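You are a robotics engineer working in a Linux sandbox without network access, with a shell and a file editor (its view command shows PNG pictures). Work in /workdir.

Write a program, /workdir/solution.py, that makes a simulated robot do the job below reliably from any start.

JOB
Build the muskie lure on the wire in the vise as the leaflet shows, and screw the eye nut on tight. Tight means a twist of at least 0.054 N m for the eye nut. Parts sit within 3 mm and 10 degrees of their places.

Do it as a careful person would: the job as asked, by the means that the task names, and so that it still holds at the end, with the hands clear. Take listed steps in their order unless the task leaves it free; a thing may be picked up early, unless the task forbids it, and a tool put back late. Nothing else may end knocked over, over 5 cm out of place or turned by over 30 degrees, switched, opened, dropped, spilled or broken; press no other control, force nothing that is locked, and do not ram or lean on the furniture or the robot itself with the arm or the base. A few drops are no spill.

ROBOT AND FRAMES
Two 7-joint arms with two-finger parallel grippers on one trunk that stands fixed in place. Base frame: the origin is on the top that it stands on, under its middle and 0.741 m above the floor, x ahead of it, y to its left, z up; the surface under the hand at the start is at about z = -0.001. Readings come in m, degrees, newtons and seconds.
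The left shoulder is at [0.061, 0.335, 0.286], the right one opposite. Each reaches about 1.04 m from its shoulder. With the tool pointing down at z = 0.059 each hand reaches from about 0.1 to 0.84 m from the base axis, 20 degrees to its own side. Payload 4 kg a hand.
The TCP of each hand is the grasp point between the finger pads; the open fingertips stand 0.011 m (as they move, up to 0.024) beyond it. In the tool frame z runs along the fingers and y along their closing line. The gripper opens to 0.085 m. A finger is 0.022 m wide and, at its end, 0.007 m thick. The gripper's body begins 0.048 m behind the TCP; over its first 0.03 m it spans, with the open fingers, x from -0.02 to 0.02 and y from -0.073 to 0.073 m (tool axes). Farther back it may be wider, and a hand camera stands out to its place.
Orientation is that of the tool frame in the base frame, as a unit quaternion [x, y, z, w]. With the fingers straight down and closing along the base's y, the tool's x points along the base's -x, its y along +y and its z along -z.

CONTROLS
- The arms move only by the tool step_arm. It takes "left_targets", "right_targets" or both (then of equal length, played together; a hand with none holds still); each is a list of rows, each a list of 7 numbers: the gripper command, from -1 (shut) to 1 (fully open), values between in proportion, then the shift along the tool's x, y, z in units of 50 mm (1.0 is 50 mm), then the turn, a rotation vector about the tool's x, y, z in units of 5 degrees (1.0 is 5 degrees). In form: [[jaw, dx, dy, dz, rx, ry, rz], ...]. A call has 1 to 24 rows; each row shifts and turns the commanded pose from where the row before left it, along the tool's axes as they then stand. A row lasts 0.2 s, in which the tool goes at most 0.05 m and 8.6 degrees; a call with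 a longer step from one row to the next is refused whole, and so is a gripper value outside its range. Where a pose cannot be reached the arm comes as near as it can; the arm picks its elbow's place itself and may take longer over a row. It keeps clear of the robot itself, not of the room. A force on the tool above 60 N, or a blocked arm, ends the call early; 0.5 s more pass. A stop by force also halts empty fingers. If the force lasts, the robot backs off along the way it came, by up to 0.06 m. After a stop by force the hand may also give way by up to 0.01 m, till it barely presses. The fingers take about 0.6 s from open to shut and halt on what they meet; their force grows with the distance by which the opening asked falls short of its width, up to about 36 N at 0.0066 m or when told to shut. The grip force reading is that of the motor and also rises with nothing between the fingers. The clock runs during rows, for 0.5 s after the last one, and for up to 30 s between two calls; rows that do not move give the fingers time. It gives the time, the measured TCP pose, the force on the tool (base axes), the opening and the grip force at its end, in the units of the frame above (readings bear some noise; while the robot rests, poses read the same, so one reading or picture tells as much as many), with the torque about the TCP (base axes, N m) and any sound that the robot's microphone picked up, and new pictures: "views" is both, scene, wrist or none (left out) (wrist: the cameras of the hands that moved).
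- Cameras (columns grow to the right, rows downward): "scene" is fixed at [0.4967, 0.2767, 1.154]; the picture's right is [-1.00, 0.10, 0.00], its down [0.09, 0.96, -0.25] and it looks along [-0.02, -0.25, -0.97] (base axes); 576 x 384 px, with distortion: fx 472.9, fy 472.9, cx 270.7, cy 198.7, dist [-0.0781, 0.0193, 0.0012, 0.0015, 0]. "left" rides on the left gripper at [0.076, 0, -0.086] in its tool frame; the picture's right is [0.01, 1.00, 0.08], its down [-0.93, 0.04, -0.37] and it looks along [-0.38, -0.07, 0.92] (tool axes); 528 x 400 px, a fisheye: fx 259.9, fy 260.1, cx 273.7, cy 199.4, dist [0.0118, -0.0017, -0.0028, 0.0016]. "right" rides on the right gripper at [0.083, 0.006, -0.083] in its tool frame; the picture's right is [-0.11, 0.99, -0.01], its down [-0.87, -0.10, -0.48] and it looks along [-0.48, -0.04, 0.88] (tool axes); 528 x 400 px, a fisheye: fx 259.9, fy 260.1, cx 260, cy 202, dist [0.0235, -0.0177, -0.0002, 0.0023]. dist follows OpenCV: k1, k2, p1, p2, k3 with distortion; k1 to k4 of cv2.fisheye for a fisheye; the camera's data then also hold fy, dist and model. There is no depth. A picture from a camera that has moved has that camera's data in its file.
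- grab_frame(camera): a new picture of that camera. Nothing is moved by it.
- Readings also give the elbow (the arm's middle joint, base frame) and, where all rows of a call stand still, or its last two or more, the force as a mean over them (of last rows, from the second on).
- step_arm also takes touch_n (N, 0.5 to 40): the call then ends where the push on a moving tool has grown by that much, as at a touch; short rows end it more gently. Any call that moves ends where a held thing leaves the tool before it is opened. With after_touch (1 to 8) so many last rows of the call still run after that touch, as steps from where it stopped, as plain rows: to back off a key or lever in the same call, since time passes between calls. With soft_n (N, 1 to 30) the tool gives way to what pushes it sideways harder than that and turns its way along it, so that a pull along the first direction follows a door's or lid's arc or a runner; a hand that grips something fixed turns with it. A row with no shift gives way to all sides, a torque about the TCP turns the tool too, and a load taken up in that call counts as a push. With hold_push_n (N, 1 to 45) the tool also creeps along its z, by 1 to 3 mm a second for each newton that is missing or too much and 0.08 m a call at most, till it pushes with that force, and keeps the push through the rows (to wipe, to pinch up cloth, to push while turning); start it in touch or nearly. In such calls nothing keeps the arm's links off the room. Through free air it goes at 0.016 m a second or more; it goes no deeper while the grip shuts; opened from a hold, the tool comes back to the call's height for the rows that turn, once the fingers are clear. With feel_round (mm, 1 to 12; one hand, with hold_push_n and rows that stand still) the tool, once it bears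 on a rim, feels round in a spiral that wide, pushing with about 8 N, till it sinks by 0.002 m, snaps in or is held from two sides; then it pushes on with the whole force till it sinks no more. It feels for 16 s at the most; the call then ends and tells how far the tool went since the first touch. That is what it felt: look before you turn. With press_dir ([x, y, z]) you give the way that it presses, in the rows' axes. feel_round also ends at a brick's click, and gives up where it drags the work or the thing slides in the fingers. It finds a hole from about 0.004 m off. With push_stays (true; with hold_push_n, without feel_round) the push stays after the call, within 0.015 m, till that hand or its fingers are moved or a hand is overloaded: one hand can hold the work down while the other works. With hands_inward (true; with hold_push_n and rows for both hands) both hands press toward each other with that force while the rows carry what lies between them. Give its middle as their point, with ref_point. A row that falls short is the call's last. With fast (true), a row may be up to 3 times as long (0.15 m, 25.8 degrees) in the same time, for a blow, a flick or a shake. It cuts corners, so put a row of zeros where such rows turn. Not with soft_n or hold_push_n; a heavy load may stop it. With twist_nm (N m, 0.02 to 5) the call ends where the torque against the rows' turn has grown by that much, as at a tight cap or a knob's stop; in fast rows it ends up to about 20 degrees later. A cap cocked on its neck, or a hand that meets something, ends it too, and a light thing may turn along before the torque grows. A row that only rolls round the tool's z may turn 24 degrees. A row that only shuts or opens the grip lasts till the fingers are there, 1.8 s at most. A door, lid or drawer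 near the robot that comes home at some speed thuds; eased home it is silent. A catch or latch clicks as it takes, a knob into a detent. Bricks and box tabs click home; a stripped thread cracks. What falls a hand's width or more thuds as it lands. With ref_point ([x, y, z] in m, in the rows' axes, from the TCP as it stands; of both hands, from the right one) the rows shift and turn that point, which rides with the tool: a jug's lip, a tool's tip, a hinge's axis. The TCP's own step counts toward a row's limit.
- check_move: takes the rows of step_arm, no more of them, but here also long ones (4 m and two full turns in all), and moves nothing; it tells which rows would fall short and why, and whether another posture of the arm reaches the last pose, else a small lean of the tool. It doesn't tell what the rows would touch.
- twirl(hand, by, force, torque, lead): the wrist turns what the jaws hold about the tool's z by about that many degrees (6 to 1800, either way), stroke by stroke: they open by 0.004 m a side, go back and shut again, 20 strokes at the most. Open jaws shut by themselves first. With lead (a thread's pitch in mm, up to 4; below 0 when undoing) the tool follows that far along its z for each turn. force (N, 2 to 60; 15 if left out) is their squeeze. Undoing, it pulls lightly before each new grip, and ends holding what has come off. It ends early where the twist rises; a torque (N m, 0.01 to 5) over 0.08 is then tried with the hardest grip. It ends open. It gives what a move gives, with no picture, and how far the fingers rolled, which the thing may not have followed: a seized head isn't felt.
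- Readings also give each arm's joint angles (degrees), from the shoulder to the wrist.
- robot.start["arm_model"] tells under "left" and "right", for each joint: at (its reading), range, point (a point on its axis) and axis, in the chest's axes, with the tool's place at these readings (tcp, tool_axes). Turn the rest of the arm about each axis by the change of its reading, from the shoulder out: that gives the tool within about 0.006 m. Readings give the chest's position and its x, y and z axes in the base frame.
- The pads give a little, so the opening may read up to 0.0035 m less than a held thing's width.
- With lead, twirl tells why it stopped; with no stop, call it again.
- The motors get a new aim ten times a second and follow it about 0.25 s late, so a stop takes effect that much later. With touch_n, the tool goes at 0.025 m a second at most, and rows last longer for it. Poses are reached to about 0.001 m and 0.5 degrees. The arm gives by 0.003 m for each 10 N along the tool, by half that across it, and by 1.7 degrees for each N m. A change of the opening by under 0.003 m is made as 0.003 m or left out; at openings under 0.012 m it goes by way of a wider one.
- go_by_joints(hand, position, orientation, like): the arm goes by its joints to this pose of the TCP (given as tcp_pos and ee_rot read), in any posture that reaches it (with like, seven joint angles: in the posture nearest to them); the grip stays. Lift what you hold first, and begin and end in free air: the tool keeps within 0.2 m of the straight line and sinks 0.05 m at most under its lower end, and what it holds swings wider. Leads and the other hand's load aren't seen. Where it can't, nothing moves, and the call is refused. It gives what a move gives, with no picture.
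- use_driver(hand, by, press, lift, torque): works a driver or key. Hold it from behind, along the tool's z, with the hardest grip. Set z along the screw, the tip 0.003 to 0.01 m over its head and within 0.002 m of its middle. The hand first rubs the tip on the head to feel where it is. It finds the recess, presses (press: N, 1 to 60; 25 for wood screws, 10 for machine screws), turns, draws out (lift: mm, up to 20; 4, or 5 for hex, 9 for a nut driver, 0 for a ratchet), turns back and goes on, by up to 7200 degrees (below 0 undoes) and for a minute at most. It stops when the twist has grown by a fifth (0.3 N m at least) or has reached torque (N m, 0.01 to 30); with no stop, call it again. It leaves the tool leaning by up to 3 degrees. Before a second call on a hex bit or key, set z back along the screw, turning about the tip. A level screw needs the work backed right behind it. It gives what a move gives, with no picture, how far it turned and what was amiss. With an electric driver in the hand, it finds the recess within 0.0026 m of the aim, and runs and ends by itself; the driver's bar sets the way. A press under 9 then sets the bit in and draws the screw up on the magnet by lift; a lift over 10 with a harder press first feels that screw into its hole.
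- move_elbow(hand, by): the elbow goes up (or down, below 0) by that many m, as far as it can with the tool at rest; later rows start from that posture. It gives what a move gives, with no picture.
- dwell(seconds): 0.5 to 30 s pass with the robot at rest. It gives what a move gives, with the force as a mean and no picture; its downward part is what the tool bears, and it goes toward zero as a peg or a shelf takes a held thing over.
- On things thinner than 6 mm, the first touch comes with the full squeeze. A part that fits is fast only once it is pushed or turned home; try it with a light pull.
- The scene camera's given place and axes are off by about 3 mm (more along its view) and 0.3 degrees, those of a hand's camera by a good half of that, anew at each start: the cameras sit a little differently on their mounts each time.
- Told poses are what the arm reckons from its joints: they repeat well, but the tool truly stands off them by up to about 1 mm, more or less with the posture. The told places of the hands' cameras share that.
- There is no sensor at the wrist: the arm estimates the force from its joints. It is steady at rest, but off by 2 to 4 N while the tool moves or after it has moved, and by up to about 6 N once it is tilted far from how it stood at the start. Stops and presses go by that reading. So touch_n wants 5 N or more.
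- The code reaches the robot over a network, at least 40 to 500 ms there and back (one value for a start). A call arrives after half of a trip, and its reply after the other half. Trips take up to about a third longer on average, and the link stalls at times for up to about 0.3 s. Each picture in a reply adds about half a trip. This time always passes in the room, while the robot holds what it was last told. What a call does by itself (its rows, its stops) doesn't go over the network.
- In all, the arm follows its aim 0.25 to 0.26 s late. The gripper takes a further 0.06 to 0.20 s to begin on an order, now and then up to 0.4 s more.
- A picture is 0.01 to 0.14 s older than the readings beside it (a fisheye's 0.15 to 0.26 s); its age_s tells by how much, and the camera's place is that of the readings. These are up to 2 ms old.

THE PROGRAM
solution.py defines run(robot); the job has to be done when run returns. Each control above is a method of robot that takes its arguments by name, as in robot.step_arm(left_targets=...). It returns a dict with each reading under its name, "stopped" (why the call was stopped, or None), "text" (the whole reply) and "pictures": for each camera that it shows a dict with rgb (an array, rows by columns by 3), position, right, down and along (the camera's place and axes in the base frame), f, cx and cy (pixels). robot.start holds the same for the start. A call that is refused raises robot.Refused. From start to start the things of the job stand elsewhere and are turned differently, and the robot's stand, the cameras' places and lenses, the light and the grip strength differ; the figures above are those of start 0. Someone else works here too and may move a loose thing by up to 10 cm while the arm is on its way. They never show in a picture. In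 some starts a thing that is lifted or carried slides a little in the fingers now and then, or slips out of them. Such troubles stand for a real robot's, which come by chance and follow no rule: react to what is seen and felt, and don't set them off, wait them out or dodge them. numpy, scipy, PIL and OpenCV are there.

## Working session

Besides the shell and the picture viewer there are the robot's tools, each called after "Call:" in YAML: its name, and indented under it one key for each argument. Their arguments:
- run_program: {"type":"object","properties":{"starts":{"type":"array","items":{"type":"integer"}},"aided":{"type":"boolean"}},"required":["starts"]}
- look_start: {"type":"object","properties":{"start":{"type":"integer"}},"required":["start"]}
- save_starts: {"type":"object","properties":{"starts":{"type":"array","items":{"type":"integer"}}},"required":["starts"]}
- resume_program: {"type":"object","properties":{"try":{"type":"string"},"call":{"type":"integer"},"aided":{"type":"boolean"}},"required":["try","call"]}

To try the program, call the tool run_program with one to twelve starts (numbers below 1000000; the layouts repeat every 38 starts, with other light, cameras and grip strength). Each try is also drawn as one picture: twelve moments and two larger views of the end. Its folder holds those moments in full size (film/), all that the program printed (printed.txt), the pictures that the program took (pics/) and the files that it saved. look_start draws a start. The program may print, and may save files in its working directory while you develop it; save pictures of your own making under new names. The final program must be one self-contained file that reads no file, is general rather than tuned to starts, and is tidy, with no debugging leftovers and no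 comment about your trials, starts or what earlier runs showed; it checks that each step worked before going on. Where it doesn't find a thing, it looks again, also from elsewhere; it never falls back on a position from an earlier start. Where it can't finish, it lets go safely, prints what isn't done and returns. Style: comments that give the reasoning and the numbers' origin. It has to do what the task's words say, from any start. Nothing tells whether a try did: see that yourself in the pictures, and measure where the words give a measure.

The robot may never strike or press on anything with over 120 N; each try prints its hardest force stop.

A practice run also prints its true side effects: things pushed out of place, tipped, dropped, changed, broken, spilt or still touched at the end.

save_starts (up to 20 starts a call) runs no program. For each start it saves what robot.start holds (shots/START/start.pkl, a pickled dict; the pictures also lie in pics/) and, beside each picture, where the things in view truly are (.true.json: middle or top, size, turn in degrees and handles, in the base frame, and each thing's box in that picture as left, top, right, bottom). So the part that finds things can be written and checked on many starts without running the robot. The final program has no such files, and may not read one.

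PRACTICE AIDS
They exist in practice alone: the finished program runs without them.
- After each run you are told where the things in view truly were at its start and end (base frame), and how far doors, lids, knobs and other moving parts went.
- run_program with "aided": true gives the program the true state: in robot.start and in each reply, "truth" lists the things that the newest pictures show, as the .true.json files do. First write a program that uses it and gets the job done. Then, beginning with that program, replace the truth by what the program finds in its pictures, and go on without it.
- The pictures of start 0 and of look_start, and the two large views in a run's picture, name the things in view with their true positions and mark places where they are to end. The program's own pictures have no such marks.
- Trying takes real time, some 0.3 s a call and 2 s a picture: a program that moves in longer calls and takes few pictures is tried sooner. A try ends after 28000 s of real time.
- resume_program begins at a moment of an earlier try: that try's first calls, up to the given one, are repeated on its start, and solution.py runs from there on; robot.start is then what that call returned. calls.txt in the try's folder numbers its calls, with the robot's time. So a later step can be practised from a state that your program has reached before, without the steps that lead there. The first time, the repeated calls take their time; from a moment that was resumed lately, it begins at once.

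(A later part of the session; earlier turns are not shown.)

```bash
cd /workdir && cat src/6_arm.py
```

```text
# ---------------------------------------------------------------- moving an arm
OPEN = 0.085
OVER_PARTS = 0.095   # the body, standing on a board, is the tallest loose thing
STRAINED = 10        # cost of a move by a joint's limit or with a swinging wrist; easy ones cost 0 to 3


def way_cost(start, goal):
    return abs(goal - start).max() / 120


class Arm:
    """One arm. `scene` holds the newest readings and knows what is in the way."""

    def __init__(self, scene, hand):
        self.scene, self.hand = scene, hand
        self.jaw = 1.0
        self.mount_error = np.eye(4)
        self.camera = None    # pose of the camera in the tool frame
        self.held = None      # a Part, with its pose in the tool frame
        self.rest = None      # joint angles at which it is out of the other arm's way

    def reading(self, name):
        return np.array(self.scene.readings[f"{self.hand}_{name}"])

    @property
    def pose(self):
        return frame(self.reading("tcp_pos"), Rotation.from_quat(self.reading("ee_rot")).as_matrix())

    @property
    def joints(self):
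        return self.reading("joint angles")

    @property
    def opening(self):
        return float(self.reading("opening"))

    @property
    def parked(self):
        return abs(self.joints - self.rest)[:4].max() < 10

    @property
    def outfit(self):
        """The hand's boxes and its load's, in the tool frame."""
        return np.array([*hand_boxes(self.opening), *([self.held.hull] if self.held else [])])

    @property
    def pad_corners(self):
        return np.vstack([corners(pad) for pad in self.pose @ finger_boxes(self.opening)[:2]])

    def boxes(self, joints):
        tool, elbow, wrist = forward(self.hand, joints)
        return np.vstack([tool @ hand_boxes(self.opening), link_boxes(self.hand, elbow, wrist)])

    def obstacles(self, **options):
        """What is in the way once the other arm has parked."""
        other = self.scene.other(self)
        return np.vstack([self.scene.obstacles(**options), other.boxes(other.rest)])

    # ---- straight moves

    def rows(self, goals, step=0.04):
        """Rows from the measured pose through `goals`. Starting from the measured pose makes up
        for whatever the last move fell short."""
        rows, start = [], self.pose
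        for goal in goals:
            way, swing = (goal - start)[:3, 3], turn_between(start, goal)
            count = int(max(norm(way) / step, norm(swing) / 8)) + 1
            for k in range(count):
                axes = start[:3, :3] @ Rotation.from_rotvec(swing * k / count, degrees=True).as_matrix()
                rows.append([self.jaw, *(way @ axes / count / 0.05).tolist(), *(swing / count / 5).tolist()])
            start = goal
        return rows

    def still(self, count):
        return [[self.jaw, 0, 0, 0, 0, 0, 0]] * count

    def play(self, rows, **options):
        """Gives the last reply. Only a guarded move may end early."""
        for first in range(0, len(rows), 24):
            reply = self.scene.call("step_arm", **{f"{self.hand}_targets": rows[first:first + 24]}, **options)
            if reply["stopped"] and "touch_n" not in options:
                raise Trouble(f"the {self.hand} arm was stopped: {reply['stopped']}")
            if reply["stopped"]:
                break
        return reply

    def move(self, *goals, step=0.03):
        self.play(self.rows(goals, step))

    def feel_to(self, goal, step=0.004, newtons=7):
        """Move slowly; tells whether something was touched on the way."""
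        return bool(self.play(self.rows([goal], step), touch_n=newtons)["stopped"])

    def ease_to(self, goal):
        """Sink in tiny steps; tells whether the hand landed on something. The arm gives half a
        millimetre to a newton and its readings show that, so 2 mm of lag is a touch of 4 N, finer
        than the force estimate and too light to shift a part in the fingers."""
        start = self.pose[2, 3]
        rows = self.rows([goal], step=1.3 * MM)
        for done, row in enumerate(rows, 1):
            self.play([row])
            lag = self.pose[2, 3] - start - (goal[2, 3] - start) * done / len(rows)
            if lag > 2 * MM:
                self.move(shift(z=lag) @ self.pose)
                return True
        return False

    def grip(self, opening):
        self.jaw = float(np.clip(2 * opening / OPEN - 1, -1, 1))
        self.scene.call("step_arm", **{f"{self.hand}_targets": self.still(2)})

    def let_go(self):
        self.grip(self.opening + 0.008)
        self.held = None

    def view(self, reply):
        return View(reply["pictures"][self.hand], self.pose, self.opening, self.mount_error)

    def look(self):
        """A picture is a quarter of a second old, so the hand rests first."""
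        return self.view(self.play(self.still(2), views="wrist"))

    # ---- choosing postures

    def reach(self, poses, hand, obstacles):
        """How awkward it is to go through `poses` by straight moves, and the joint angles to begin
        with. The cost is infinite where the arm falls short or would touch something."""
        options = np.array([postures(self.hand, pose) for pose in poses])
        room = joint_room(options).min(axis=0)
        sweeps = np.nan_to_num(abs(np.diff(options, axis=0))).max(axis=(0, 2), initial=0)
        costs = np.maximum(25 - room, 0) / 8 + abs(options[0, :, 2]) / 25 + sweeps / 40
        costs += STRAINED * ((room < 5) | (sweeps > 60))
        usable = [k for k in np.argsort(costs) if room[k] > 2 and sweeps[k] < 120]
        clearance, tops = np.inf, heights_of(obstacles)[1]
        for pose in poses[::-1] if usable else []:
            # What lies wholly under the hand, as the surface that it picks from, does not count.
            clearance = min(clearance, gap(pose @ hand, obstacles[tops > heights_of(pose @ hand)[0].min()]))
            if clearance < 0.5 * MM:
                return np.inf, None
        for k in usable:
            links = np.vstack([link_boxes(self.hand, *forward(self.hand, q)[1:]) for q in options[:, k]])
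            if gap(links, obstacles[1:]) > 0.005:
                return costs[k] + 8 * np.exp(-clearance / 0.004), options[0, k]
        return np.inf, None

    def viewpoint(self, eye, target):
        """Cost and joint angles for looking from `eye` at `target`, over the fingers."""
        wanted = apply(frame(axes=self.camera[:3, :3]) @ turn("x", 8), UP)
        obstacles, best = self.obstacles(in_transit=True), (np.inf, None)
        for heading, tilt in itertools.product(range(0, 360, 20), range(-15, 76, 15)):
            tool = pointing(heading, tilt)
            off = np.degrees(np.arccos(min(unit(target - eye) @ apply(tool, wanted), 1)))
            if off < 25:
                tool[:3, 3] = eye - apply(tool, self.camera[:3, 3])
                cost, joints = self.reach([tool], grown(hand_boxes(OPEN), 0.012), obstacles)
                if joints is not None and cost + off / 15 + way_cost(self.joints, joints) < best[0]:
                    best = cost + off / 15 + way_cost(self.joints, joints), joints
        return best

    # ---- long moves

    def route(self, goal):
        """Joint angles to pass on the way to `goal`, with straight legs in joint space."""
        start, other = self.joints, self.scene.other(self)
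        obstacles = np.vstack([self.scene.obstacles(in_transit=True), other.boxes(other.joints)])
        hand = self.outfit

        def free(a, b):
            steps = np.linspace(a, b, int(abs(a - b).max() / 1.5) + 2)
            for joints in (*steps[4::8], *steps):
                tool, elbow, wrist = forward(self.hand, joints)
                # 2 cm of room, and less only while leaving or nearing an end
                wanted = MM * min(20, abs(joints - start).max() / 2 - 2, abs(joints - goal).max() / 2 - 2)
                if (gap(tool @ hand, obstacles) < wanted
                        or gap(link_boxes(self.hand, elbow, wrist), obstacles[1:]) < min(slack, 0)):
                    return False
            return True

        slack = gap(self.boxes(start)[-2:], obstacles[1:]) - 2 * MM   # an arm may start close by the wall
        if free(start, goal):
            return [goal]
        # Try detours that raise the upper arm and the forearm: short ones first, then wilder ones.
        random = self.scene.random
        for wild in (5, 15, 30, 50):
            shares = np.sort(random.random((150, 2, 1)) ** [[2], [0.5]], axis=1)
            vias = start + shares * (goal - start) + wild * random.normal(size=(150, 2, 7)) * (1, .3, .3, .5, 1, 1, 1)
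            vias -= random.random((150, 1, 7)) * (0, 20, 0, 35, 0, 0, 0)
            routes = [[start, *pair, goal] for pair in np.clip(vias, JOINT_LOW + 8, JOINT_HIGH - 8)]
            for route in sorted(routes, key=lambda legs: norm(np.diff(legs, axis=0), axis=1).sum()):
                if all(free(a, b) for a, b in itertools.pairwise(route)):
                    return route[1:]
        raise Trouble(f"the {self.hand} arm finds no free way")

    def travel(self, goal):
        """go_by_joints may stray on a long way, so it gets short pieces. Where it refuses one,
        rows trace the same path."""
        for a, b in itertools.pairwise([self.joints, *self.route(goal)]):
            stops = np.linspace(a, b, int(abs(a - b).max() / (35 if self.held else 50)) + 2)
            for last, joints in itertools.pairwise(stops):
                tool = forward(self.hand, joints)[0]
                try:
                    reply = self.scene.call("go_by_joints", hand=self.hand, position=tool[:3, 3].tolist(),
                                          orientation=Rotation.from_matrix(tool[:3, :3]).as_quat().tolist(),
                                          like=joints.tolist())
                except self.scene.robot.Refused:
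                    self.move(*(forward(self.hand, q)[0] for q in np.linspace(last, joints, 9)[1:]))
                    continue
                if reply["stopped"]:
                    raise Trouble(f"the {self.hand} arm was stopped: {reply['stopped']}")

    def rise(self):
        """Straight up, till the hand and its load are over all loose things and clear of the wire."""
        bench = self.scene.bench
        lift = bench.table + OVER_PARTS + 0.02 - heights_of(self.pose @ self.outfit)[0].min()
        if norm(self.pose[:2, 3] - bench.tip[:2]) < 0.07 and self.pose[2, 3] > bench.table + SEAT_HEIGHT * MM:
            lift = max(lift, bench.tip[2] + 0.065 - self.pose[2, 3])
        if lift > 0.005:
            self.move(shift(z=lift) @ self.pose, step=0.02)

    def choose_rest(self):
        """The hand high over the other arm's reach, and swung outward as far as the wall allows."""
        options = [np.array([heading * SIDE[self.hand], 12, 0, 40, 0, 95, 0]) * JOINT_SIGNS[self.hand]
                   for heading in range(60, -61, -10)]
        self.rest = max(options, key=lambda joints: gap(self.boxes(joints)[:-2], self.scene.obstacles()))

    def park(self):
        if not self.parked:
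            self.travel(self.rest)



# ---------------------------------------------------------------- knowing what is where
UNSEEN = box(2000, 2000, (-500, 190))   # keeps the hands over the leaflet till it has been found
# Rings of places to look down on, as (across, along) the table from the vise, each with how far
# beyond the boards it shows the table. The first holds all that was laid out; a dropped part rolls.
RINGS = [(0.1, [(0.1, -0.3), (0.1, -0.1), (0.1, 0.1), (0.1, 0.3),
                (-0.1, 0.3), (-0.1, 0.1), (-0.1, -0.1), (-0.1, -0.3)]),
         (0.3, [(0, -0.5), (0.3, -0.35), (0.25, 0), (0.3, 0.35), (0, 0.5), (-0.22, 0.2), (-0.22, -0.2)]),
         (0.55, [(0, -0.7), (0.35, -0.6), (0, -0.2), (0, 0.2), (0.35, 0.6), (0, 0.7)])]


class Scene:
    """The robot's newest readings and all that its cameras have found."""

    def __init__(self, robot):
        self.robot, self.readings = robot, robot.start
        self.arms = {hand: Arm(self, hand) for hand in SIDE}
        self.random = np.random.default_rng(0)
        self.bench = None
        self.loose = []   # parts that lie about
        self.stack = []   # parts on the wire

    def call(self, control, **arguments):
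        self.readings = getattr(self.robot, control)(**arguments)
        return self.readings

    def other(self, arm):
        return next(each for each in self.arms.values() if each is not arm)

    def obstacles(self, but=None, in_transit=False):
        """All that an arm must not touch, with the table first."""
        boxes = [*(self.bench.boxes() if self.bench else [UNSEEN]), *TRUNK_BOXES, *COLUMN_BOXES,
                 *(grown(part.hull, MM) for part in self.loose + self.stack if part is not but)]
        if in_transit:
            boxes[0] = shift(z=OVER_PARTS) @ boxes[0]
        return np.array(boxes)

    def place_of(self, number):
        """A part of the lure where it belongs. The leaflet's view from above has the propellers
        along the vise."""
        height = SEAT_HEIGHT * MM + sum(kind.height for kind in LURE[:number])
        if LURE[number] is NUT:
            height = (WIRE_HEIGHT - NUT_MOUTH) * MM
        return Part(LURE[number], self.bench.vise @ shift(z=height * self.bench.size), self.bench.size)

    def go(self, arm, joints):
        """Only one arm works at a time."""
        self.other(arm).park()
        arm.travel(joints)

    def first_look(self, views, aside):
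        """Both hands look inward, back and far ahead from about their starting height. Together
        with the starting views that shows all within reach, and each camera in three rolls."""
        for x, heading, tilt in ((0.40, -90, 0), (0.40, 0, 0), (0.56, 0, 45)):
            for arm in sorted(self.arms.values(), key=lambda arm: arm.pose[1, 3] * SIDE[arm.hand]):
                side = SIDE[arm.hand]
                arm.travel(postures(arm.hand, shift(x, aside * side, 0.44) @ pointing(heading * side, tilt))[0])
                views[arm.hand].append(arm.look())

    def correct_cameras(self, views, errors):
        for hand, arm in self.arms.items():
            arm.mount_error = errors[hand] @ arm.mount_error
            arm.camera = arm.mount_error @ inv(views[hand][0].tool) @ views[hand][0].told
            for view in views[hand]:
                view.correct(arm.mount_error)

    def look_from(self, arm, eye, target):
        """A list with the view, or an empty one if the arm can't get its camera there."""
        _, joints = arm.viewpoint(eye, target)
        if joints is None:
            return []
        self.go(arm, joints)
        return [arm.look()]

    def look_down_on(self, ring):
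        """Each hand's views from over the wire's height; the better placed arm takes each spot."""
        def cost(arm, spot):
            return arm.viewpoint(spot + 0.37 * UP, spot)[0] + 3 * norm(spot - SHOULDER[arm.hand])

        spots = apply(self.bench.middle, [(*spot, 0) for spot in ring])
        chosen = [min(self.arms.values(), key=lambda arm: cost(arm, spot)) for spot in spots]
        return {arm.hand: [view for spot, best in zip(spots, chosen) if best is arm
                           for view in self.look_from(arm, spot + 0.37 * UP, spot)]
                for arm in sorted(self.arms.values(), key=lambda arm: arm.parked)}

    def look_at_lure(self):
        """Two slanting views of the whole wire, from the handiest sides."""
        target = (self.bench.vise[:3, 3] + self.bench.tip) / 2
        eyes = [target + apply(turn("z", heading), (0.19, 0, 0.17)) for heading in range(0, 360, 45)]
        options = sorted(itertools.product(self.arms.values(), eyes),
                         key=lambda option: option[0].viewpoint(option[1], target)[0] + 10 * option[0].parked)
        return [view for arm, eye in options[:2] for view in self.look_from(arm, eye, target)]

    def survey(self):
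        """Find the fixed things, how the cameras sit, and the parts."""
        views = {hand: [arm.view(self.robot.start)] for hand, arm in self.arms.items()}
        for aside in (0.16, 0.34):
            self.first_look(views, aside)
            self.correct_cameras(views, {hand: mount_shift(views[hand]) for hand in views})
            bench = Bench(sum(views.values(), []))
            if bench.is_sure:
                break
        else:
            raise Trouble("the vise, the boards or the leaflet are not to be seen")
        self.bench = bench
        self.correct_cameras(views, bench.refine(views))
        for arm in self.arms.values():
            arm.choose_rest()
        for hand, near in self.look_down_on(RINGS[0][1]).items():
            views[hand] += near
        self.correct_cameras(views, bench.refine(views))
        self.loose = search(sum(views.values(), []), bench, LURE, [], RINGS[0][0])

    def missing(self):
        """Kinds of the parts that are neither on the wire nor known to lie about."""
        return list((Counter(LURE) - Counter(part.kind for part in self.stack + self.loose)).elements())

    def find_parts(self, vacant):
        """Look for all loose parts anew, in ever wider rings, but not where `vacant` ones were."""
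        views, found = [], []
        for margin, ring in RINGS:
            views += sum(self.look_down_on(ring).values(), [])
            self.loose = found
            found += search(views, self.bench, self.missing(), self.stack + found + vacant, margin)
            if LURE[len(self.stack)] in self.missing():   # it may have slipped onto the wire
                self.note_if_seated(self.look_at_lure(), LIKE_ENOUGH)
            if not self.missing():
                return

    def sight_wire(self, views):
        """The wire's tip as these views show it. Each posture of an arm is off by its own
        millimetre, so the place is taken anew before each approach."""
        share, offset = fit_lure(views, self.bench, self.stack)
        offset = offset * (share > FITS)
        self.bench.vise = shift(*offset[:2]) @ self.bench.vise
        for part in self.stack:
            part.pose = shift(*offset[:2]) @ part.pose
        return self.bench.tip + offset[2] * UP

    def note_if_seated(self, views, enough):
        """Add the next part to the stack if it shows plainly enough in its place; tells whether it does."""
        score, part = fit_on_wire(views, self.place_of(len(self.stack)), self.stack)
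        if score > enough:
            self.stack.append(part)
        return score > enough
```

```bash
cd /workdir && cat src/7_plan.py
```

```text
# ---------------------------------------------------------------- planning
STAND_OFF = 0.04   # from here a part shows whole over the fingertips
SWAY = 0.02        # to either side; seen from both, the wire's distance is good to half a millimetre
AWKWARD = 10       # cost of a plan from which a second grip is worth the trouble
TILTS = (0, 12, -12, 25, -25, 35, -35, 44, -44, 53, 60, 70)   # beyond them the hand meets the table


class Bite(NamedTuple):
    """How far a part goes in from the pads' lower side and from their tips, and how much wider
    than it the jaws come down, in millimetres."""
    inside: float
    deep: float
    play: float
    cost: float


FULL_BITE = Bite(11, 11, 7, 0)   # the pads are 22 mm wide
# For tight corners. A negative `inside` counts from the other side; 2.5 mm still hold 10 N.
SMALL_BITES = [Bite(11, 11, 4, 1), Bite(11, 3, 4, 2), Bite(3.5, 11, 4, 2), Bite(-3.5, 11, 4, 2),
               Bite(2.5, 2.5, 4, 4), Bite(-2.5, 2.5, 4, 4)]


class Grip(NamedTuple):
    """A way to take a part."""
    arm: Arm
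    heading: float   # as for `pointing`, but counted from the heading that is square to the part
    tilt: float
    pinch: int
    bite: Bite
    cost: float = np.inf
    joints: np.ndarray = None   # over the part


class Way(NamedTuple):
    """A way onto the wire: the joint angles over it, the part's yaw and where it is let go."""
    cost: float
    joints: np.ndarray
    yaw: float
    height: float


def cheapest(plans):
    return min(plans, key=lambda plan: plan.cost, default=None)


def grasp_of(part, grip):
    """The tool's pose on a part. The part goes as deep between the pads as the bite asks and
    as their lowest corner leaves room for."""
    square = part.pose[:3, 1] if part.kind.is_flat else np.cross(part.pose[:3, 2] + (0.01, 0, 0), UP)
    tool = frame(part.pinch(grip.pinch)) @ pointing(bearing(square) + 90 + grip.heading, grip.tilt)
    steep = np.sqrt(abs(tool[2, 0:3:2]) + 1e-6)   # the steeper edge can keep the wider margin
    room = (tool[2, 3] - part.bottom) / MM
    inside, deep = MM * np.clip(room / steep.sum() / steep, 1.5, np.abs(grip.bite[:2]))
    side = np.sign(grip.bite.inside) * (1 if grip.tilt >= 0 else -1)
    across = apply(inv(tool), part.points)[:, 1]
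    return tool @ shift(side * (11 * MM - inside), (across.min() + across.max()) / 2, deep - fingertip(part.width))


def span_of(part, tool, bite=FULL_BITE):
    """The opening with which the jaws pass a part."""
    return min(np.ptp(part.points @ tool[:3, 1]) + bite.play * MM, OPEN)


def skew_of(part, tool):
    """Degrees between the closing line and the lines along which a part can be squeezed."""
    return np.degrees(np.arccos(min(norm(tool[:3, 1] @ part.pose[:3, :3] * np.floor(part.kind.across)), 1)))


def squeezed(part, tool, pinch):
    """A part in the tool frame once the pads have centred it and turned it to suit them."""
    part = part.moved_by(inv(tool))
    taken = part.pose[:3, :3] @ unit(part.pose[1, :3] * part.kind.across)
    swing = Rotation.from_quat([*np.cross(taken, (0, 1, 0)), 1 + taken[1]]).as_matrix()
    return part.moved_by(frame(part.pinch(pinch) * (1, 0, 1), swing) @ frame(-part.pinch(pinch)))


def upright_tilt(held):
    """The tool's tilt at which a held part stands upright."""
    return np.degrees(np.arctan2(held.pose[0, 2], -held.pose[2, 2]))


def holding_at(held, place, yaw):
    """The tool's pose that has a held part upright with its lower mouth at a place."""
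    return frame(place) @ turn("z", yaw) @ inv(held.pose)


class Planner(Scene):
    """Chooses the arm, the grip and the way for each part, by trying them all on the boxes."""

    def __init__(self, robot):
        super().__init__(robot)
        self.misses = []   # grasps that did not work, and are tried again only for want of others

    def way_in(self, grasp):
        """Poses from over the loose things to a grasp."""
        near = grasp @ shift(z=-STAND_OFF)
        return [shift(z=max(self.bench.table + OVER_PARTS + 0.05 - near[2, 3], 0.02)) @ near, near, grasp]

    def rated(self, part, grip, obstacles):
        """The grip with its cost and joint angles. The pads may touch what the part lies on."""
        grasp = grasp_of(part, grip)
        hand = np.vstack([hand_boxes(span_of(part, grasp, grip.bite)), finger_boxes(part.width)[:2]])
        lifted = [shift(z=0.12) @ grasp] if part.bottom < self.bench.table + SEAT_HEIGHT * MM else []
        cost, joints = grip.arm.reach(self.way_in(shift(z=1.5 * MM) @ grasp) + lifted, hand, obstacles)
        cost += grip.bite.cost + 2 * (grip.pinch > 0) + skew_of(part, grasp) / 6
        cost += 4 * sum(are_close(grasp, miss, 0.015, 20) for miss in self.misses)
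        return grip._replace(cost=cost, joints=joints)

    def grips(self, part, but, pinch=0, bite=FULL_BITE, step=15):
        """All grips of one style with which a part can be taken and lifted."""
        for arm in self.arms.values():
            obstacles = arm.obstacles(but=but)
            for heading, tilt in itertools.product(range(0, 360, step), TILTS if bite.inside > 0 else TILTS[:3]):
                grip = self.rated(part, Grip(arm, heading, tilt, pinch, bite), obstacles)
                if grip.joints is not None:
                    yield grip

    def any_grip(self, part):
        """The safest grip for merely moving a part, or None. One that stands on its head needs
        a tilted grip, or the hand could not swing far enough to lay it down."""
        best = None
        for pinch, bite in itertools.product(range(len(part.kind.pinches)), [FULL_BITE, *SMALL_BITES]):
            if best is None or best.cost > bite.cost + 2 * (pinch > 0) + 3:
                grips = [grip._replace(cost=grip.cost + abs(grip.tilt - 50 * (lean_of(part.pose) > 135)) / 25)
                         for grip in self.grips(part, part, pinch, bite)]
                best = cheapest(grips + [best] * bool(best))
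        return best

    def ways(self, arm, held, but=None):
        """All ways to put a held part onto the wire. It is led down as far as the hand can go."""
        obstacles, hand = arm.obstacles(but=but), hand_boxes(span_of(held, np.eye(4)))
        tip, seat = self.bench.tip, self.place_of(len(self.stack)).pose
        falls = np.minimum((0.002, 0.018, 0.035, 0.05, 0.09, 0.13), max(tip[2] - 0.008 - seat[2, 3], 0))
        for yaw in bearing(seat[:3, 0]) + np.arange(0, 360, 180 if held.kind in PROPELLERS else 15):
            for fall in np.unique(falls):
                poses = [holding_at(held, (*tip[:2], z), yaw) for z in np.linspace(tip[2] + 0.025, seat[2, 3] + fall, 3)]
                sways = [poses[0] @ shift(y=y) for y in (0, -SWAY, SWAY)] * (held.kind is NUT)
                cost, joints = arm.reach([*sways, *poses, poses[-1] @ shift(z=-STAND_OFF)], hand, obstacles)
                if joints is not None:
                    yield Way(cost + (fall / 0.04) ** 2, joints, yaw, seat[2, 3] + fall)
                    if cost < 3:
                        break

    def best_grip(self, part, known_ways):
        """The grip that does best on the table, on the way and at the wire, or None. The ways
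        at the wire depend only on how the part is turned in the hand, so they are kept."""
        plans = []
        for grip in self.grips(part, part):
            grasp = grasp_of(part, grip)
            held = squeezed(part, grasp, grip.pinch)
            tilt = upright_tilt(held)
            if skew_of(part, grasp) < 20 and abs(tilt) < 95:
                key = grip.arm, round(tilt / 3), grip.heading % 180 * part.kind.is_flat
                if key not in known_ways:
                    known_ways[key] = list(self.ways(grip.arm, held, but=part))
                cost = grip.cost + abs(tilt - part.kind.best_tilt) / 25
                plans += [grip._replace(cost=cost + way.cost + 2 * way_cost(grip.joints, way.joints))
                          for way in known_ways[key]]
        return min(plans, key=lambda grip: grip.cost + way_cost(grip.arm.joints, grip.joints) / 2, default=None)

    def is_shut_in_later(self, part):
        """Whether the lure, as it will stand at this part's turn, leaves no easy grip on it."""
        stack, self.stack = self.stack, [self.place_of(number) for number in range(LURE.index(part.kind))]
        near = norm(part.middle[:2] - self.bench.tip[:2]) < 0.1
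        shut_in = self.stack and near and not any(grip.cost < AWKWARD / 2 for grip in self.grips(part, part))
        self.stack = stack
        return shut_in

    def free_spots(self):
        """Places with a hand's room round them, the handiest for both arms first."""
        obstacles = self.obstacles()[1:]
        spots = [shift(x, y, self.bench.table) for x in np.arange(0.2, 0.7, 0.02) for y in np.arange(-0.4, 0.41, 0.02)]
        # Parts lie up to 0.25 m across the table from the vise, so that much is table.
        spots = [spot for spot in spots if abs((inv(self.bench.middle) @ spot)[0, 3]) < 0.2
                 and gap(spot @ box(20, 20, (0, 200))[None], obstacles) > 0.045]
        chosen = []
        for spot in sorted(spots, key=lambda spot: norm(spot[:2, 3] - (0.42, 0))):
            if all(norm(spot[:3, 3] - other) > 0.12 for other in chosen):
                chosen.append(spot[:3, 3])
        return chosen[:4]

    def plan_setting_down(self, arm):
        """The held part where it is best laid for its next grip, and the joint angles over that."""
        held, known_ways, plans = arm.held, {}, []
        obstacles, hand = arm.obstacles(), hand_boxes(arm.opening + 0.008)
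        is_next = held.kind is LURE[len(self.stack)]
        # Only a swing about the closing line can bring the part to a lean at which it rests.
        tilts = {(upright_tilt(held) + sign * lean + 180) % 360 - 180 for lean in held.kind.rests for sign in (-1, 1)}
        for spot in self.free_spots():
            for tilt in (tilt for tilt in tilts if min(TILTS) - 5 < tilt < max(TILTS) + 5):
                onward = None
                for heading in range(0, 360, 30):
                    there = held.moved_by(pointing(heading, tilt))
                    there = there.moved_by(frame(spot - (*there.middle[:2], there.bottom)))
                    tool = there.pose @ inv(held.pose)
                    # Pads that reach lower than the part let it fall the last few millimetres.
                    tool = shift(z=np.clip(spot[2] - heights_of(tool @ hand)[0].min(), 0, 0.008) + 2 * MM) @ tool
                    cost, joints = arm.reach([shift(z=0.13) @ tool, *self.way_in(tool)], hand, obstacles)
                    if joints is not None:
                        if onward is None or held.kind.is_flat or lean_of(there.pose) > 5:
                            grip = is_next and self.best_grip(there, known_ways)
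                            onward = grip.cost if grip else 50 * is_next + lean_of(there.pose) / 20
                        plans.append((2 * onward + cost + way_cost(arm.joints, joints), there, tool, joints))
            if any(plan[0] < 2 * AWKWARD for plan in plans):
                break
        if not plans:
            raise Trouble(f"there is no place to lay the {held.kind.name} down")
        return min(plans, key=lambda plan: plan[0])[1:]
```

```bash
cd /workdir && cat src/8_job.py
```

```text
# ---------------------------------------------------------------- doing the job
DOUBT = 0.004    # heights from the cameras and the arm's own error add up to this at the worst
ASKEW = 6        # degrees; of the 10 allowed to a propeller, this leaves 4 for the camera's error
TWIST = 0.1      # N m; well over the 0.054 asked, and enough for twirl to use its hardest grip
PITCH = 0.5      # mm a turn, of the M3 thread on the wire
ATTEMPTS = 8
# Where to try for the tip, in mm away from the camera and across: pictures leave most doubt in
# depth, and the steps are as far as a countersink reaches.
PROBES = [(0, 0), (2.2, 0), (-2.2, 0), (0, 0), (0, 2.2), (0, -2.2), (4.4, 0), (-4.4, 0)]


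class Job(Planner):
    def __init__(self, robot):
        super().__init__(robot)
        self.vacant = []   # parts that a close look did not find where they were thought to lie

    # ---- taking and laying down

    def relocate(self, views, part):
        """Take a part's pose anew from close views. The newest has to show it: it may have been moved."""
        spread = (2, 2, 1.5, *[5 * part.is_propped] * 2, 6, 1)
        seen = fitted(views, part, spread, (6, 4, 3, 2))
        fits = [(likeness(views[-1:], seen)[0] + 0.03, seen)]
        if len(views) == 1:
            fits.append(match(views, self.bench, part.kind, part.middle))
        score, seen = likeliest(fits)
        if score < FITS:
            self.vacant = [part]
            raise Trouble(f"the {part.kind.name} is not where it was seen")
        part.pose = seen.pose

    def approach(self, part, grip):
        """Look at a part from above and from near by; tells whether the grip still suits it."""
        arm, views = grip.arm, []
        arm.grip(min(span_of(part, grasp_of(part, grip), grip.bite), OPEN))
        self.go(arm, grip.joints)
        for stage in range(2):
            planned = grasp_of(part, grip)
            arm.move(self.way_in(planned)[stage])
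            views.append(arm.look())
            self.relocate(views, part)
            if norm(part.middle - self.bench.vise[:3, 3]) < 0.09:
                self.sight_wire([view.without(part) for view in views])
            if (not are_close(planned, grasp_of(part, grip), 0.012, 15)
                    or self.rated(part, grip, arm.obstacles(but=part)).joints is None):
                arm.move(self.way_in(planned)[0])
                return False
        return True

    def pick(self, part, grip):
        """Small parts give the pads only a few millimetres, so the pads feel for the surface,
        which also tells the part's true height, and a last look centres them."""
        arm, grasp = grip.arm, grasp_of(part, grip)
        self.misses.append(grasp)
        arm.move(shift(z=DOUBT) @ grasp @ shift(z=-0.018), step=0.012)
        if arm.feel_to(shift(z=DOUBT) @ grasp):
            raise Trouble(f"the hand met something on its way down to the {part.kind.name}")
        room = arm.pad_corners[:, 2].min() - part.bottom
        landed = arm.ease_to(shift(z=-DOUBT - (room + 2 * MM) * (room < 0.013)) @ arm.pose)
        if landed and room < 0.013 and not self.bench.is_by_step(np.vstack([arm.pad_corners, part.points])):
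            part.pose = shift(z=np.clip(arm.pad_corners[:, 2].min() - part.bottom, -DOUBT, DOUBT)) @ part.pose
        part.pose = fitted([arm.look()], part, (1.2, 1.2, 0.3, 0, 0, 3, 0), (4, 3, 2)).pose
        # The tips advance as the jaws shut, which must not drive them into the surface.
        advance = (fingertip(arm.opening) - fingertip(part.width)) * arm.pose[2, 2] * landed
        grasp = grasp_of(part, grip)
        grasp[2, 3] = arm.pose[2, 3] + advance
        if not are_close(grasp, arm.pose, 0.8 * MM, 3):
            arm.move(shift(z=2 * MM) @ arm.pose, shift(z=2 * MM) @ grasp, grasp)
        arm.grip(0)
        arm.held = squeezed(part, arm.pose, grip.pinch)
        self.loose.remove(part)
        self.check_jaws(arm)
        arm.move(shift(z=0.01) @ arm.pose, step=0.004)
        arm.rise()
        self.check_jaws(arm)
        self.misses.pop()

    def set_down(self, arm):
        part, down, joints = self.plan_setting_down(arm)
        arm.travel(joints)
        arm.move(shift(z=DOUBT + 2 * MM) @ down, step=0.02)
        self.check_jaws(arm)
        arm.ease_to(shift(z=-2 * DOUBT) @ down)
        arm.let_go()
        self.loose.append(part)
        arm.move(*self.way_in(shift(z=MM) @ arm.pose)[::-1], step=0.015)

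    def move_aside(self, part):
        """Lay a part where there is room. If it is hemmed in by others, those go first."""
        for _ in range(ATTEMPTS):
            near = sorted((other for other in self.loose if norm(other.middle - part.middle) < 0.1),
                          key=lambda other: norm(other.middle - part.middle))
            moved_part, grip = next(((other, grip) for other in near if (grip := self.any_grip(other))), (None, None))
            if grip is None:
                break
            if self.approach(moved_part, grip):
                self.pick(moved_part, grip)
                self.set_down(grip.arm)
                if moved_part is part:
                    return
        raise Trouble(f"no arm can take the {part.kind.name}")

    def make_room(self):
        """Parts that the growing lure would shut in are moved while they can be."""
        for part in list(self.loose):
            if part in self.loose and self.is_shut_in_later(part):
                self.move_aside(part)

    def check_jaws(self, arm):
        if arm.opening < 2 * MM:
            raise Trouble(f"the jaws are shut without the {arm.held.kind.name}")

    # ---- threading

    def take_aim(self, arm, views):
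        """See how the part sits in the jaws by now, and give the tip's place in the same views."""
        self.check_jaws(arm)
        share, held = fit_in_hand(views, arm.held)
        if share < FITS or abs(arm.opening - held.width) > 3.5 * MM:
            raise Trouble(f"the {held.kind.name} does not sit squarely in the jaws")
        arm.held = held
        return self.sight_wire([view.without(held.moved_by(view.tool)) for view in views])

    def hover(self, arm):
        """Bring the held part over the wire; gives its way and the tip. If it has slid in the jaws
        meanwhile, the way is chosen anew."""
        for _ in range(3):
            planned = arm.held.pose
            way = min(self.ways(arm, arm.held), default=None,
                      key=lambda way: way.cost + 2 * way_cost(arm.joints, way.joints))
            if way is None:
                break
            arm.travel(way.joints)
            over, views = arm.pose, []
            for aside in (-SWAY, SWAY, 0) if arm.held.kind is NUT else (0,):
                arm.move(over @ shift(y=aside))
                views.append(arm.look())
            tip = self.take_aim(arm, views)
            if are_close(planned, arm.held.pose, 4 * MM, 5):
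                return way, tip
        raise Trouble(f"the {arm.held.kind.name} can't be brought onto the wire as it is held")

    def find_tip(self, arm, way, tip):
        """Lower the held part till the tip is inside it. If it lands on its rim, look again and
        try beside that. The nut lands either way, so a picture has to tell how far it has sunk."""
        for aside in MM * np.array(PROBES):
            aim = tip + apply(turn("z", bearing(arm.pose[:3, 1]) + 90), (*aside, 0))
            touch = holding_at(arm.held, aim, way.yaw)
            arm.move(shift(z=0.007) @ touch, step=0.01)
            arm.move(shift(z=0.003) @ touch)
            landed = arm.ease_to(shift(z=-0.007) @ touch)
            self.check_jaws(arm)
            if not landed and arm.held.kind is not NUT:
                return
            tip = self.take_aim(arm, [arm.look()])
            sunk = tip[2] - (arm.pose @ arm.held.pose)[2, 3]
            print("   probe", aside, landed, "sunk %.1f" % (sunk * 1e3))
            if landed and arm.held.kind is NUT and abs(sunk / MM - NUT_MOUTH) < NUT_MOUTH / 2:
                return
            arm.move(shift(z=0.012) @ arm.pose)
        raise Trouble(f"the {arm.held.kind.name} does not go onto the wire")

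    def thread(self, arm):
        kind = arm.held.kind
        way, tip = self.hover(arm)
        self.find_tip(arm, way, tip)
        fall = (arm.pose @ arm.held.pose)[2, 3] - way.height
        if kind is not NUT and fall > 2 * MM:
            arm.feel_to(shift(z=-fall) @ arm.pose, step=0.008, newtons=12)
        arm.let_go()
        arm.move(arm.pose @ shift(z=-STAND_OFF), step=0.015)
        seated = self.note_if_seated([arm.look()], FITS)
        arm.rise()
        if not seated:
            raise Trouble(f"the {kind.name} does not show in its place on the wire")

    def put_on(self, number):
        """Thread one part. If no grip leads well onto the wire, it is first laid down where it
        can be taken better, and each time that happens a worse grip will do."""
        for attempt in range(ATTEMPTS):
            if len(self.stack) > number:
                return
            part = next((part for part in self.loose[::-1] if part.kind is LURE[number]), None)
            if part is None:
                raise Trouble(f"the {LURE[number].name} is not to be seen")
            grip = None if part.is_propped else self.best_grip(part, {})
            if grip is None or grip.cost > AWKWARD * 1.5 ** attempt:
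                self.move_aside(part)
            elif self.approach(part, grip):
                self.pick(part, grip)
                self.thread(grip.arm)
        raise Trouble(f"no grip on the {LURE[number].name} leads onto the wire")

    def straighten(self, number):
        """A propeller spins freely, and a fall or a touch may turn it. Jaws that shut on a blade
        turn it into line with themselves, by up to 30 degrees at a time."""
        for _ in range(ATTEMPTS):
            part = self.stack[number]
            askew = (turn_between(self.bench.vise, part.pose)[2] + 90) % 180 - 90
            print("   askew %.1f" % askew)
            if abs(askew) < ASKEW:
                return
            goal = part.spun(-np.clip(askew, -30, 30))
            play = (span_of(part, goal.pose) - span_of(goal, goal.pose)) / MM + FULL_BITE.play
            grip = cheapest(grip._replace(cost=grip.cost + grip.arm.parked) for pinch in range(3)
                            for grip in self.grips(goal, part, pinch, FULL_BITE._replace(play=play), step=180))
            if grip is None:
                break
            arm = grip.arm
            arm.grip(span_of(goal, goal.pose, grip.bite))
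            self.go(arm, grip.joints)
            arm.move(self.way_in(grasp_of(goal, grip))[1])
            self.sight_wire([arm.look()])
            over, near, grasp = self.way_in(shift(z=1.5 * MM) @ grasp_of(part.spun(-np.clip(askew, -30, 30)), grip))
            if not arm.feel_to(grasp):
                arm.grip(0)
                arm.let_go()
            arm.move(near, step=0.015)
            self.stack[number] = fit_on_wire([arm.look()], part, self.stack)[1]
            arm.move(over)
            arm.rise()
        raise Trouble(f"the {LURE[number].name} does not stand along the vise")

    # ---- the nut

    def over_nut(self, arm):
        """Cost, joint angles and grasp for taking the eye by its flats from above, with the wrist
        wound as far back as it goes. The tips reach 6 mm past the eye's middle, short of the collar."""
        nut, plans = self.stack[-1], []
        for heading in (0, 180):
            grasp = frame(nut.pinch(), nut.pose[:3, :3]) @ pointing(heading, 0) @ shift(z=-0.018)
            cost, joints = arm.reach([shift(z=0.03) @ grasp, grasp], hand_boxes(0.035), arm.obstacles(but=nut))
            plans.append((cost + (0 if joints is None else joints[6] * JOINT_SIGNS[arm.hand][6] / 40), joints, grasp))
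        return min(plans, key=lambda plan: plan[0])

    def tighten(self):
        """Screw the nut on, about half a turn at a time. twirl feels the seat well, but opens too
        little to go back round the eye, so the hand goes back over it. A stop counts once a
        fresh grip meets it again at once."""
        self.put_on(LURE.index(NUT))
        arm = min(self.arms.values(), key=lambda arm: self.over_nut(arm)[0] + 5 * arm.parked)
        arm.grip(0.035)
        stopped = False
        for stroke in range(30):   # twice what the 6 turns of thread take
            _, joints, _ = self.over_nut(arm)
            if joints is None:
                raise Trouble("no arm reaches the eye nut from above")
            self.go(arm, joints)
            if stroke == 0:
                self.sight_wire([arm.look()])
            grasp = self.over_nut(arm)[2]
            arm.move(shift(z=0.004) @ grasp, step=0.01)
            arm.move(grasp)
            by = float(np.clip(130 - arm.joints[6] * JOINT_SIGNS[arm.hand][6], 60, 240))
            reply = self.call("twirl", hand=arm.hand, by=by, force=15, torque=TWIST, lead=PITCH)
            rolled, empty = reply["fingers rolled"], False
            self.stack[-1] = self.stack[-1].spun(turn_between(arm.pose, grasp)[2])
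            self.stack[-1].pose[2, 3] = max(self.stack[-1].pose[2, 3] - PITCH * MM * rolled / 360, self.bench.tip[2] - 6 * MM)
            arm.grip(0.035)
            arm.move(shift(z=0.03) @ arm.pose)
            was_stopped, stopped = stopped, "torque asked for" in (reply["stopped"] or "")
            if was_stopped and stopped and rolled < 45:
                return
        raise Trouble("the eye nut does not come tight")

    def inspect(self):
        """Look the finished lure over, and turn back a propeller that has been brushed."""
        views = self.look_at_lure()
        self.sight_wire(views)
        fits = [fit_on_wire(views, part, self.stack) for part in self.stack]
        print("   inspect", [round(fit[0], 2) for fit in fits])
        self.stack = [part for _, part in fits]
        for kind in PROPELLERS:
            self.straighten(LURE.index(kind))

    # ---- when something goes wrong

    def free_hands(self):
        """Get each hand empty and clear of everything. A part that is on the wire stays there."""
        for arm in self.arms.values():
            if arm.held:
                arm.grip(0)
                from_tip = (arm.pose @ arm.held.pose)[:3, 3] - self.bench.tip
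                if arm.opening < 2 * MM or (norm(from_tip[:2]) < 6 * MM and from_tip[2] < -5 * MM):
                    arm.grip(max(arm.opening, arm.held.width) + 0.008)
                    arm.held = None
            arm.rise()
            if arm.held:
                self.set_down(arm)

    def insist(self, step, *arguments):
        """Do a step. After any trouble, things may lie anywhere, so all are looked for anew."""
        for attempt in range(ATTEMPTS):
            try:
                if attempt:
                    self.free_hands()
                    vacant, self.vacant = self.vacant, []
                    if len(self.stack) < len(LURE):
                        self.find_parts(vacant)
                return step(*arguments)
            except (Trouble, self.robot.Refused) as trouble:
                print(f"At {self.readings['time']:.0f} s: {trouble}.")
        raise Trouble(f"{ATTEMPTS} attempts at one step have failed")

    def build(self):
        self.survey()
        self.insist(self.make_room)
        for number, kind in enumerate(LURE):
            self.insist(self.put_on, number)
            if kind in PROPELLERS:
                self.insist(self.straighten, number)
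        self.insist(self.tighten)
        self.insist(self.inspect)


def run(robot):
    job = Job(robot)
    try:
        job.build()
        print("The lure is built and its eye nut is tight.")
    except (Trouble, robot.Refused) as trouble:
        left = ", ".join(kind.name for kind in LURE[len(job.stack):]) or "none"
        print(f"Not done: {trouble}. Parts not on the wire: {left}.")
    try:
        if job.bench:
            job.free_hands()
            for arm in job.arms.values():
                arm.park()
    except (Trouble, robot.Refused) as trouble:
        print(f"The arms stay where they are: {trouble}.")
```

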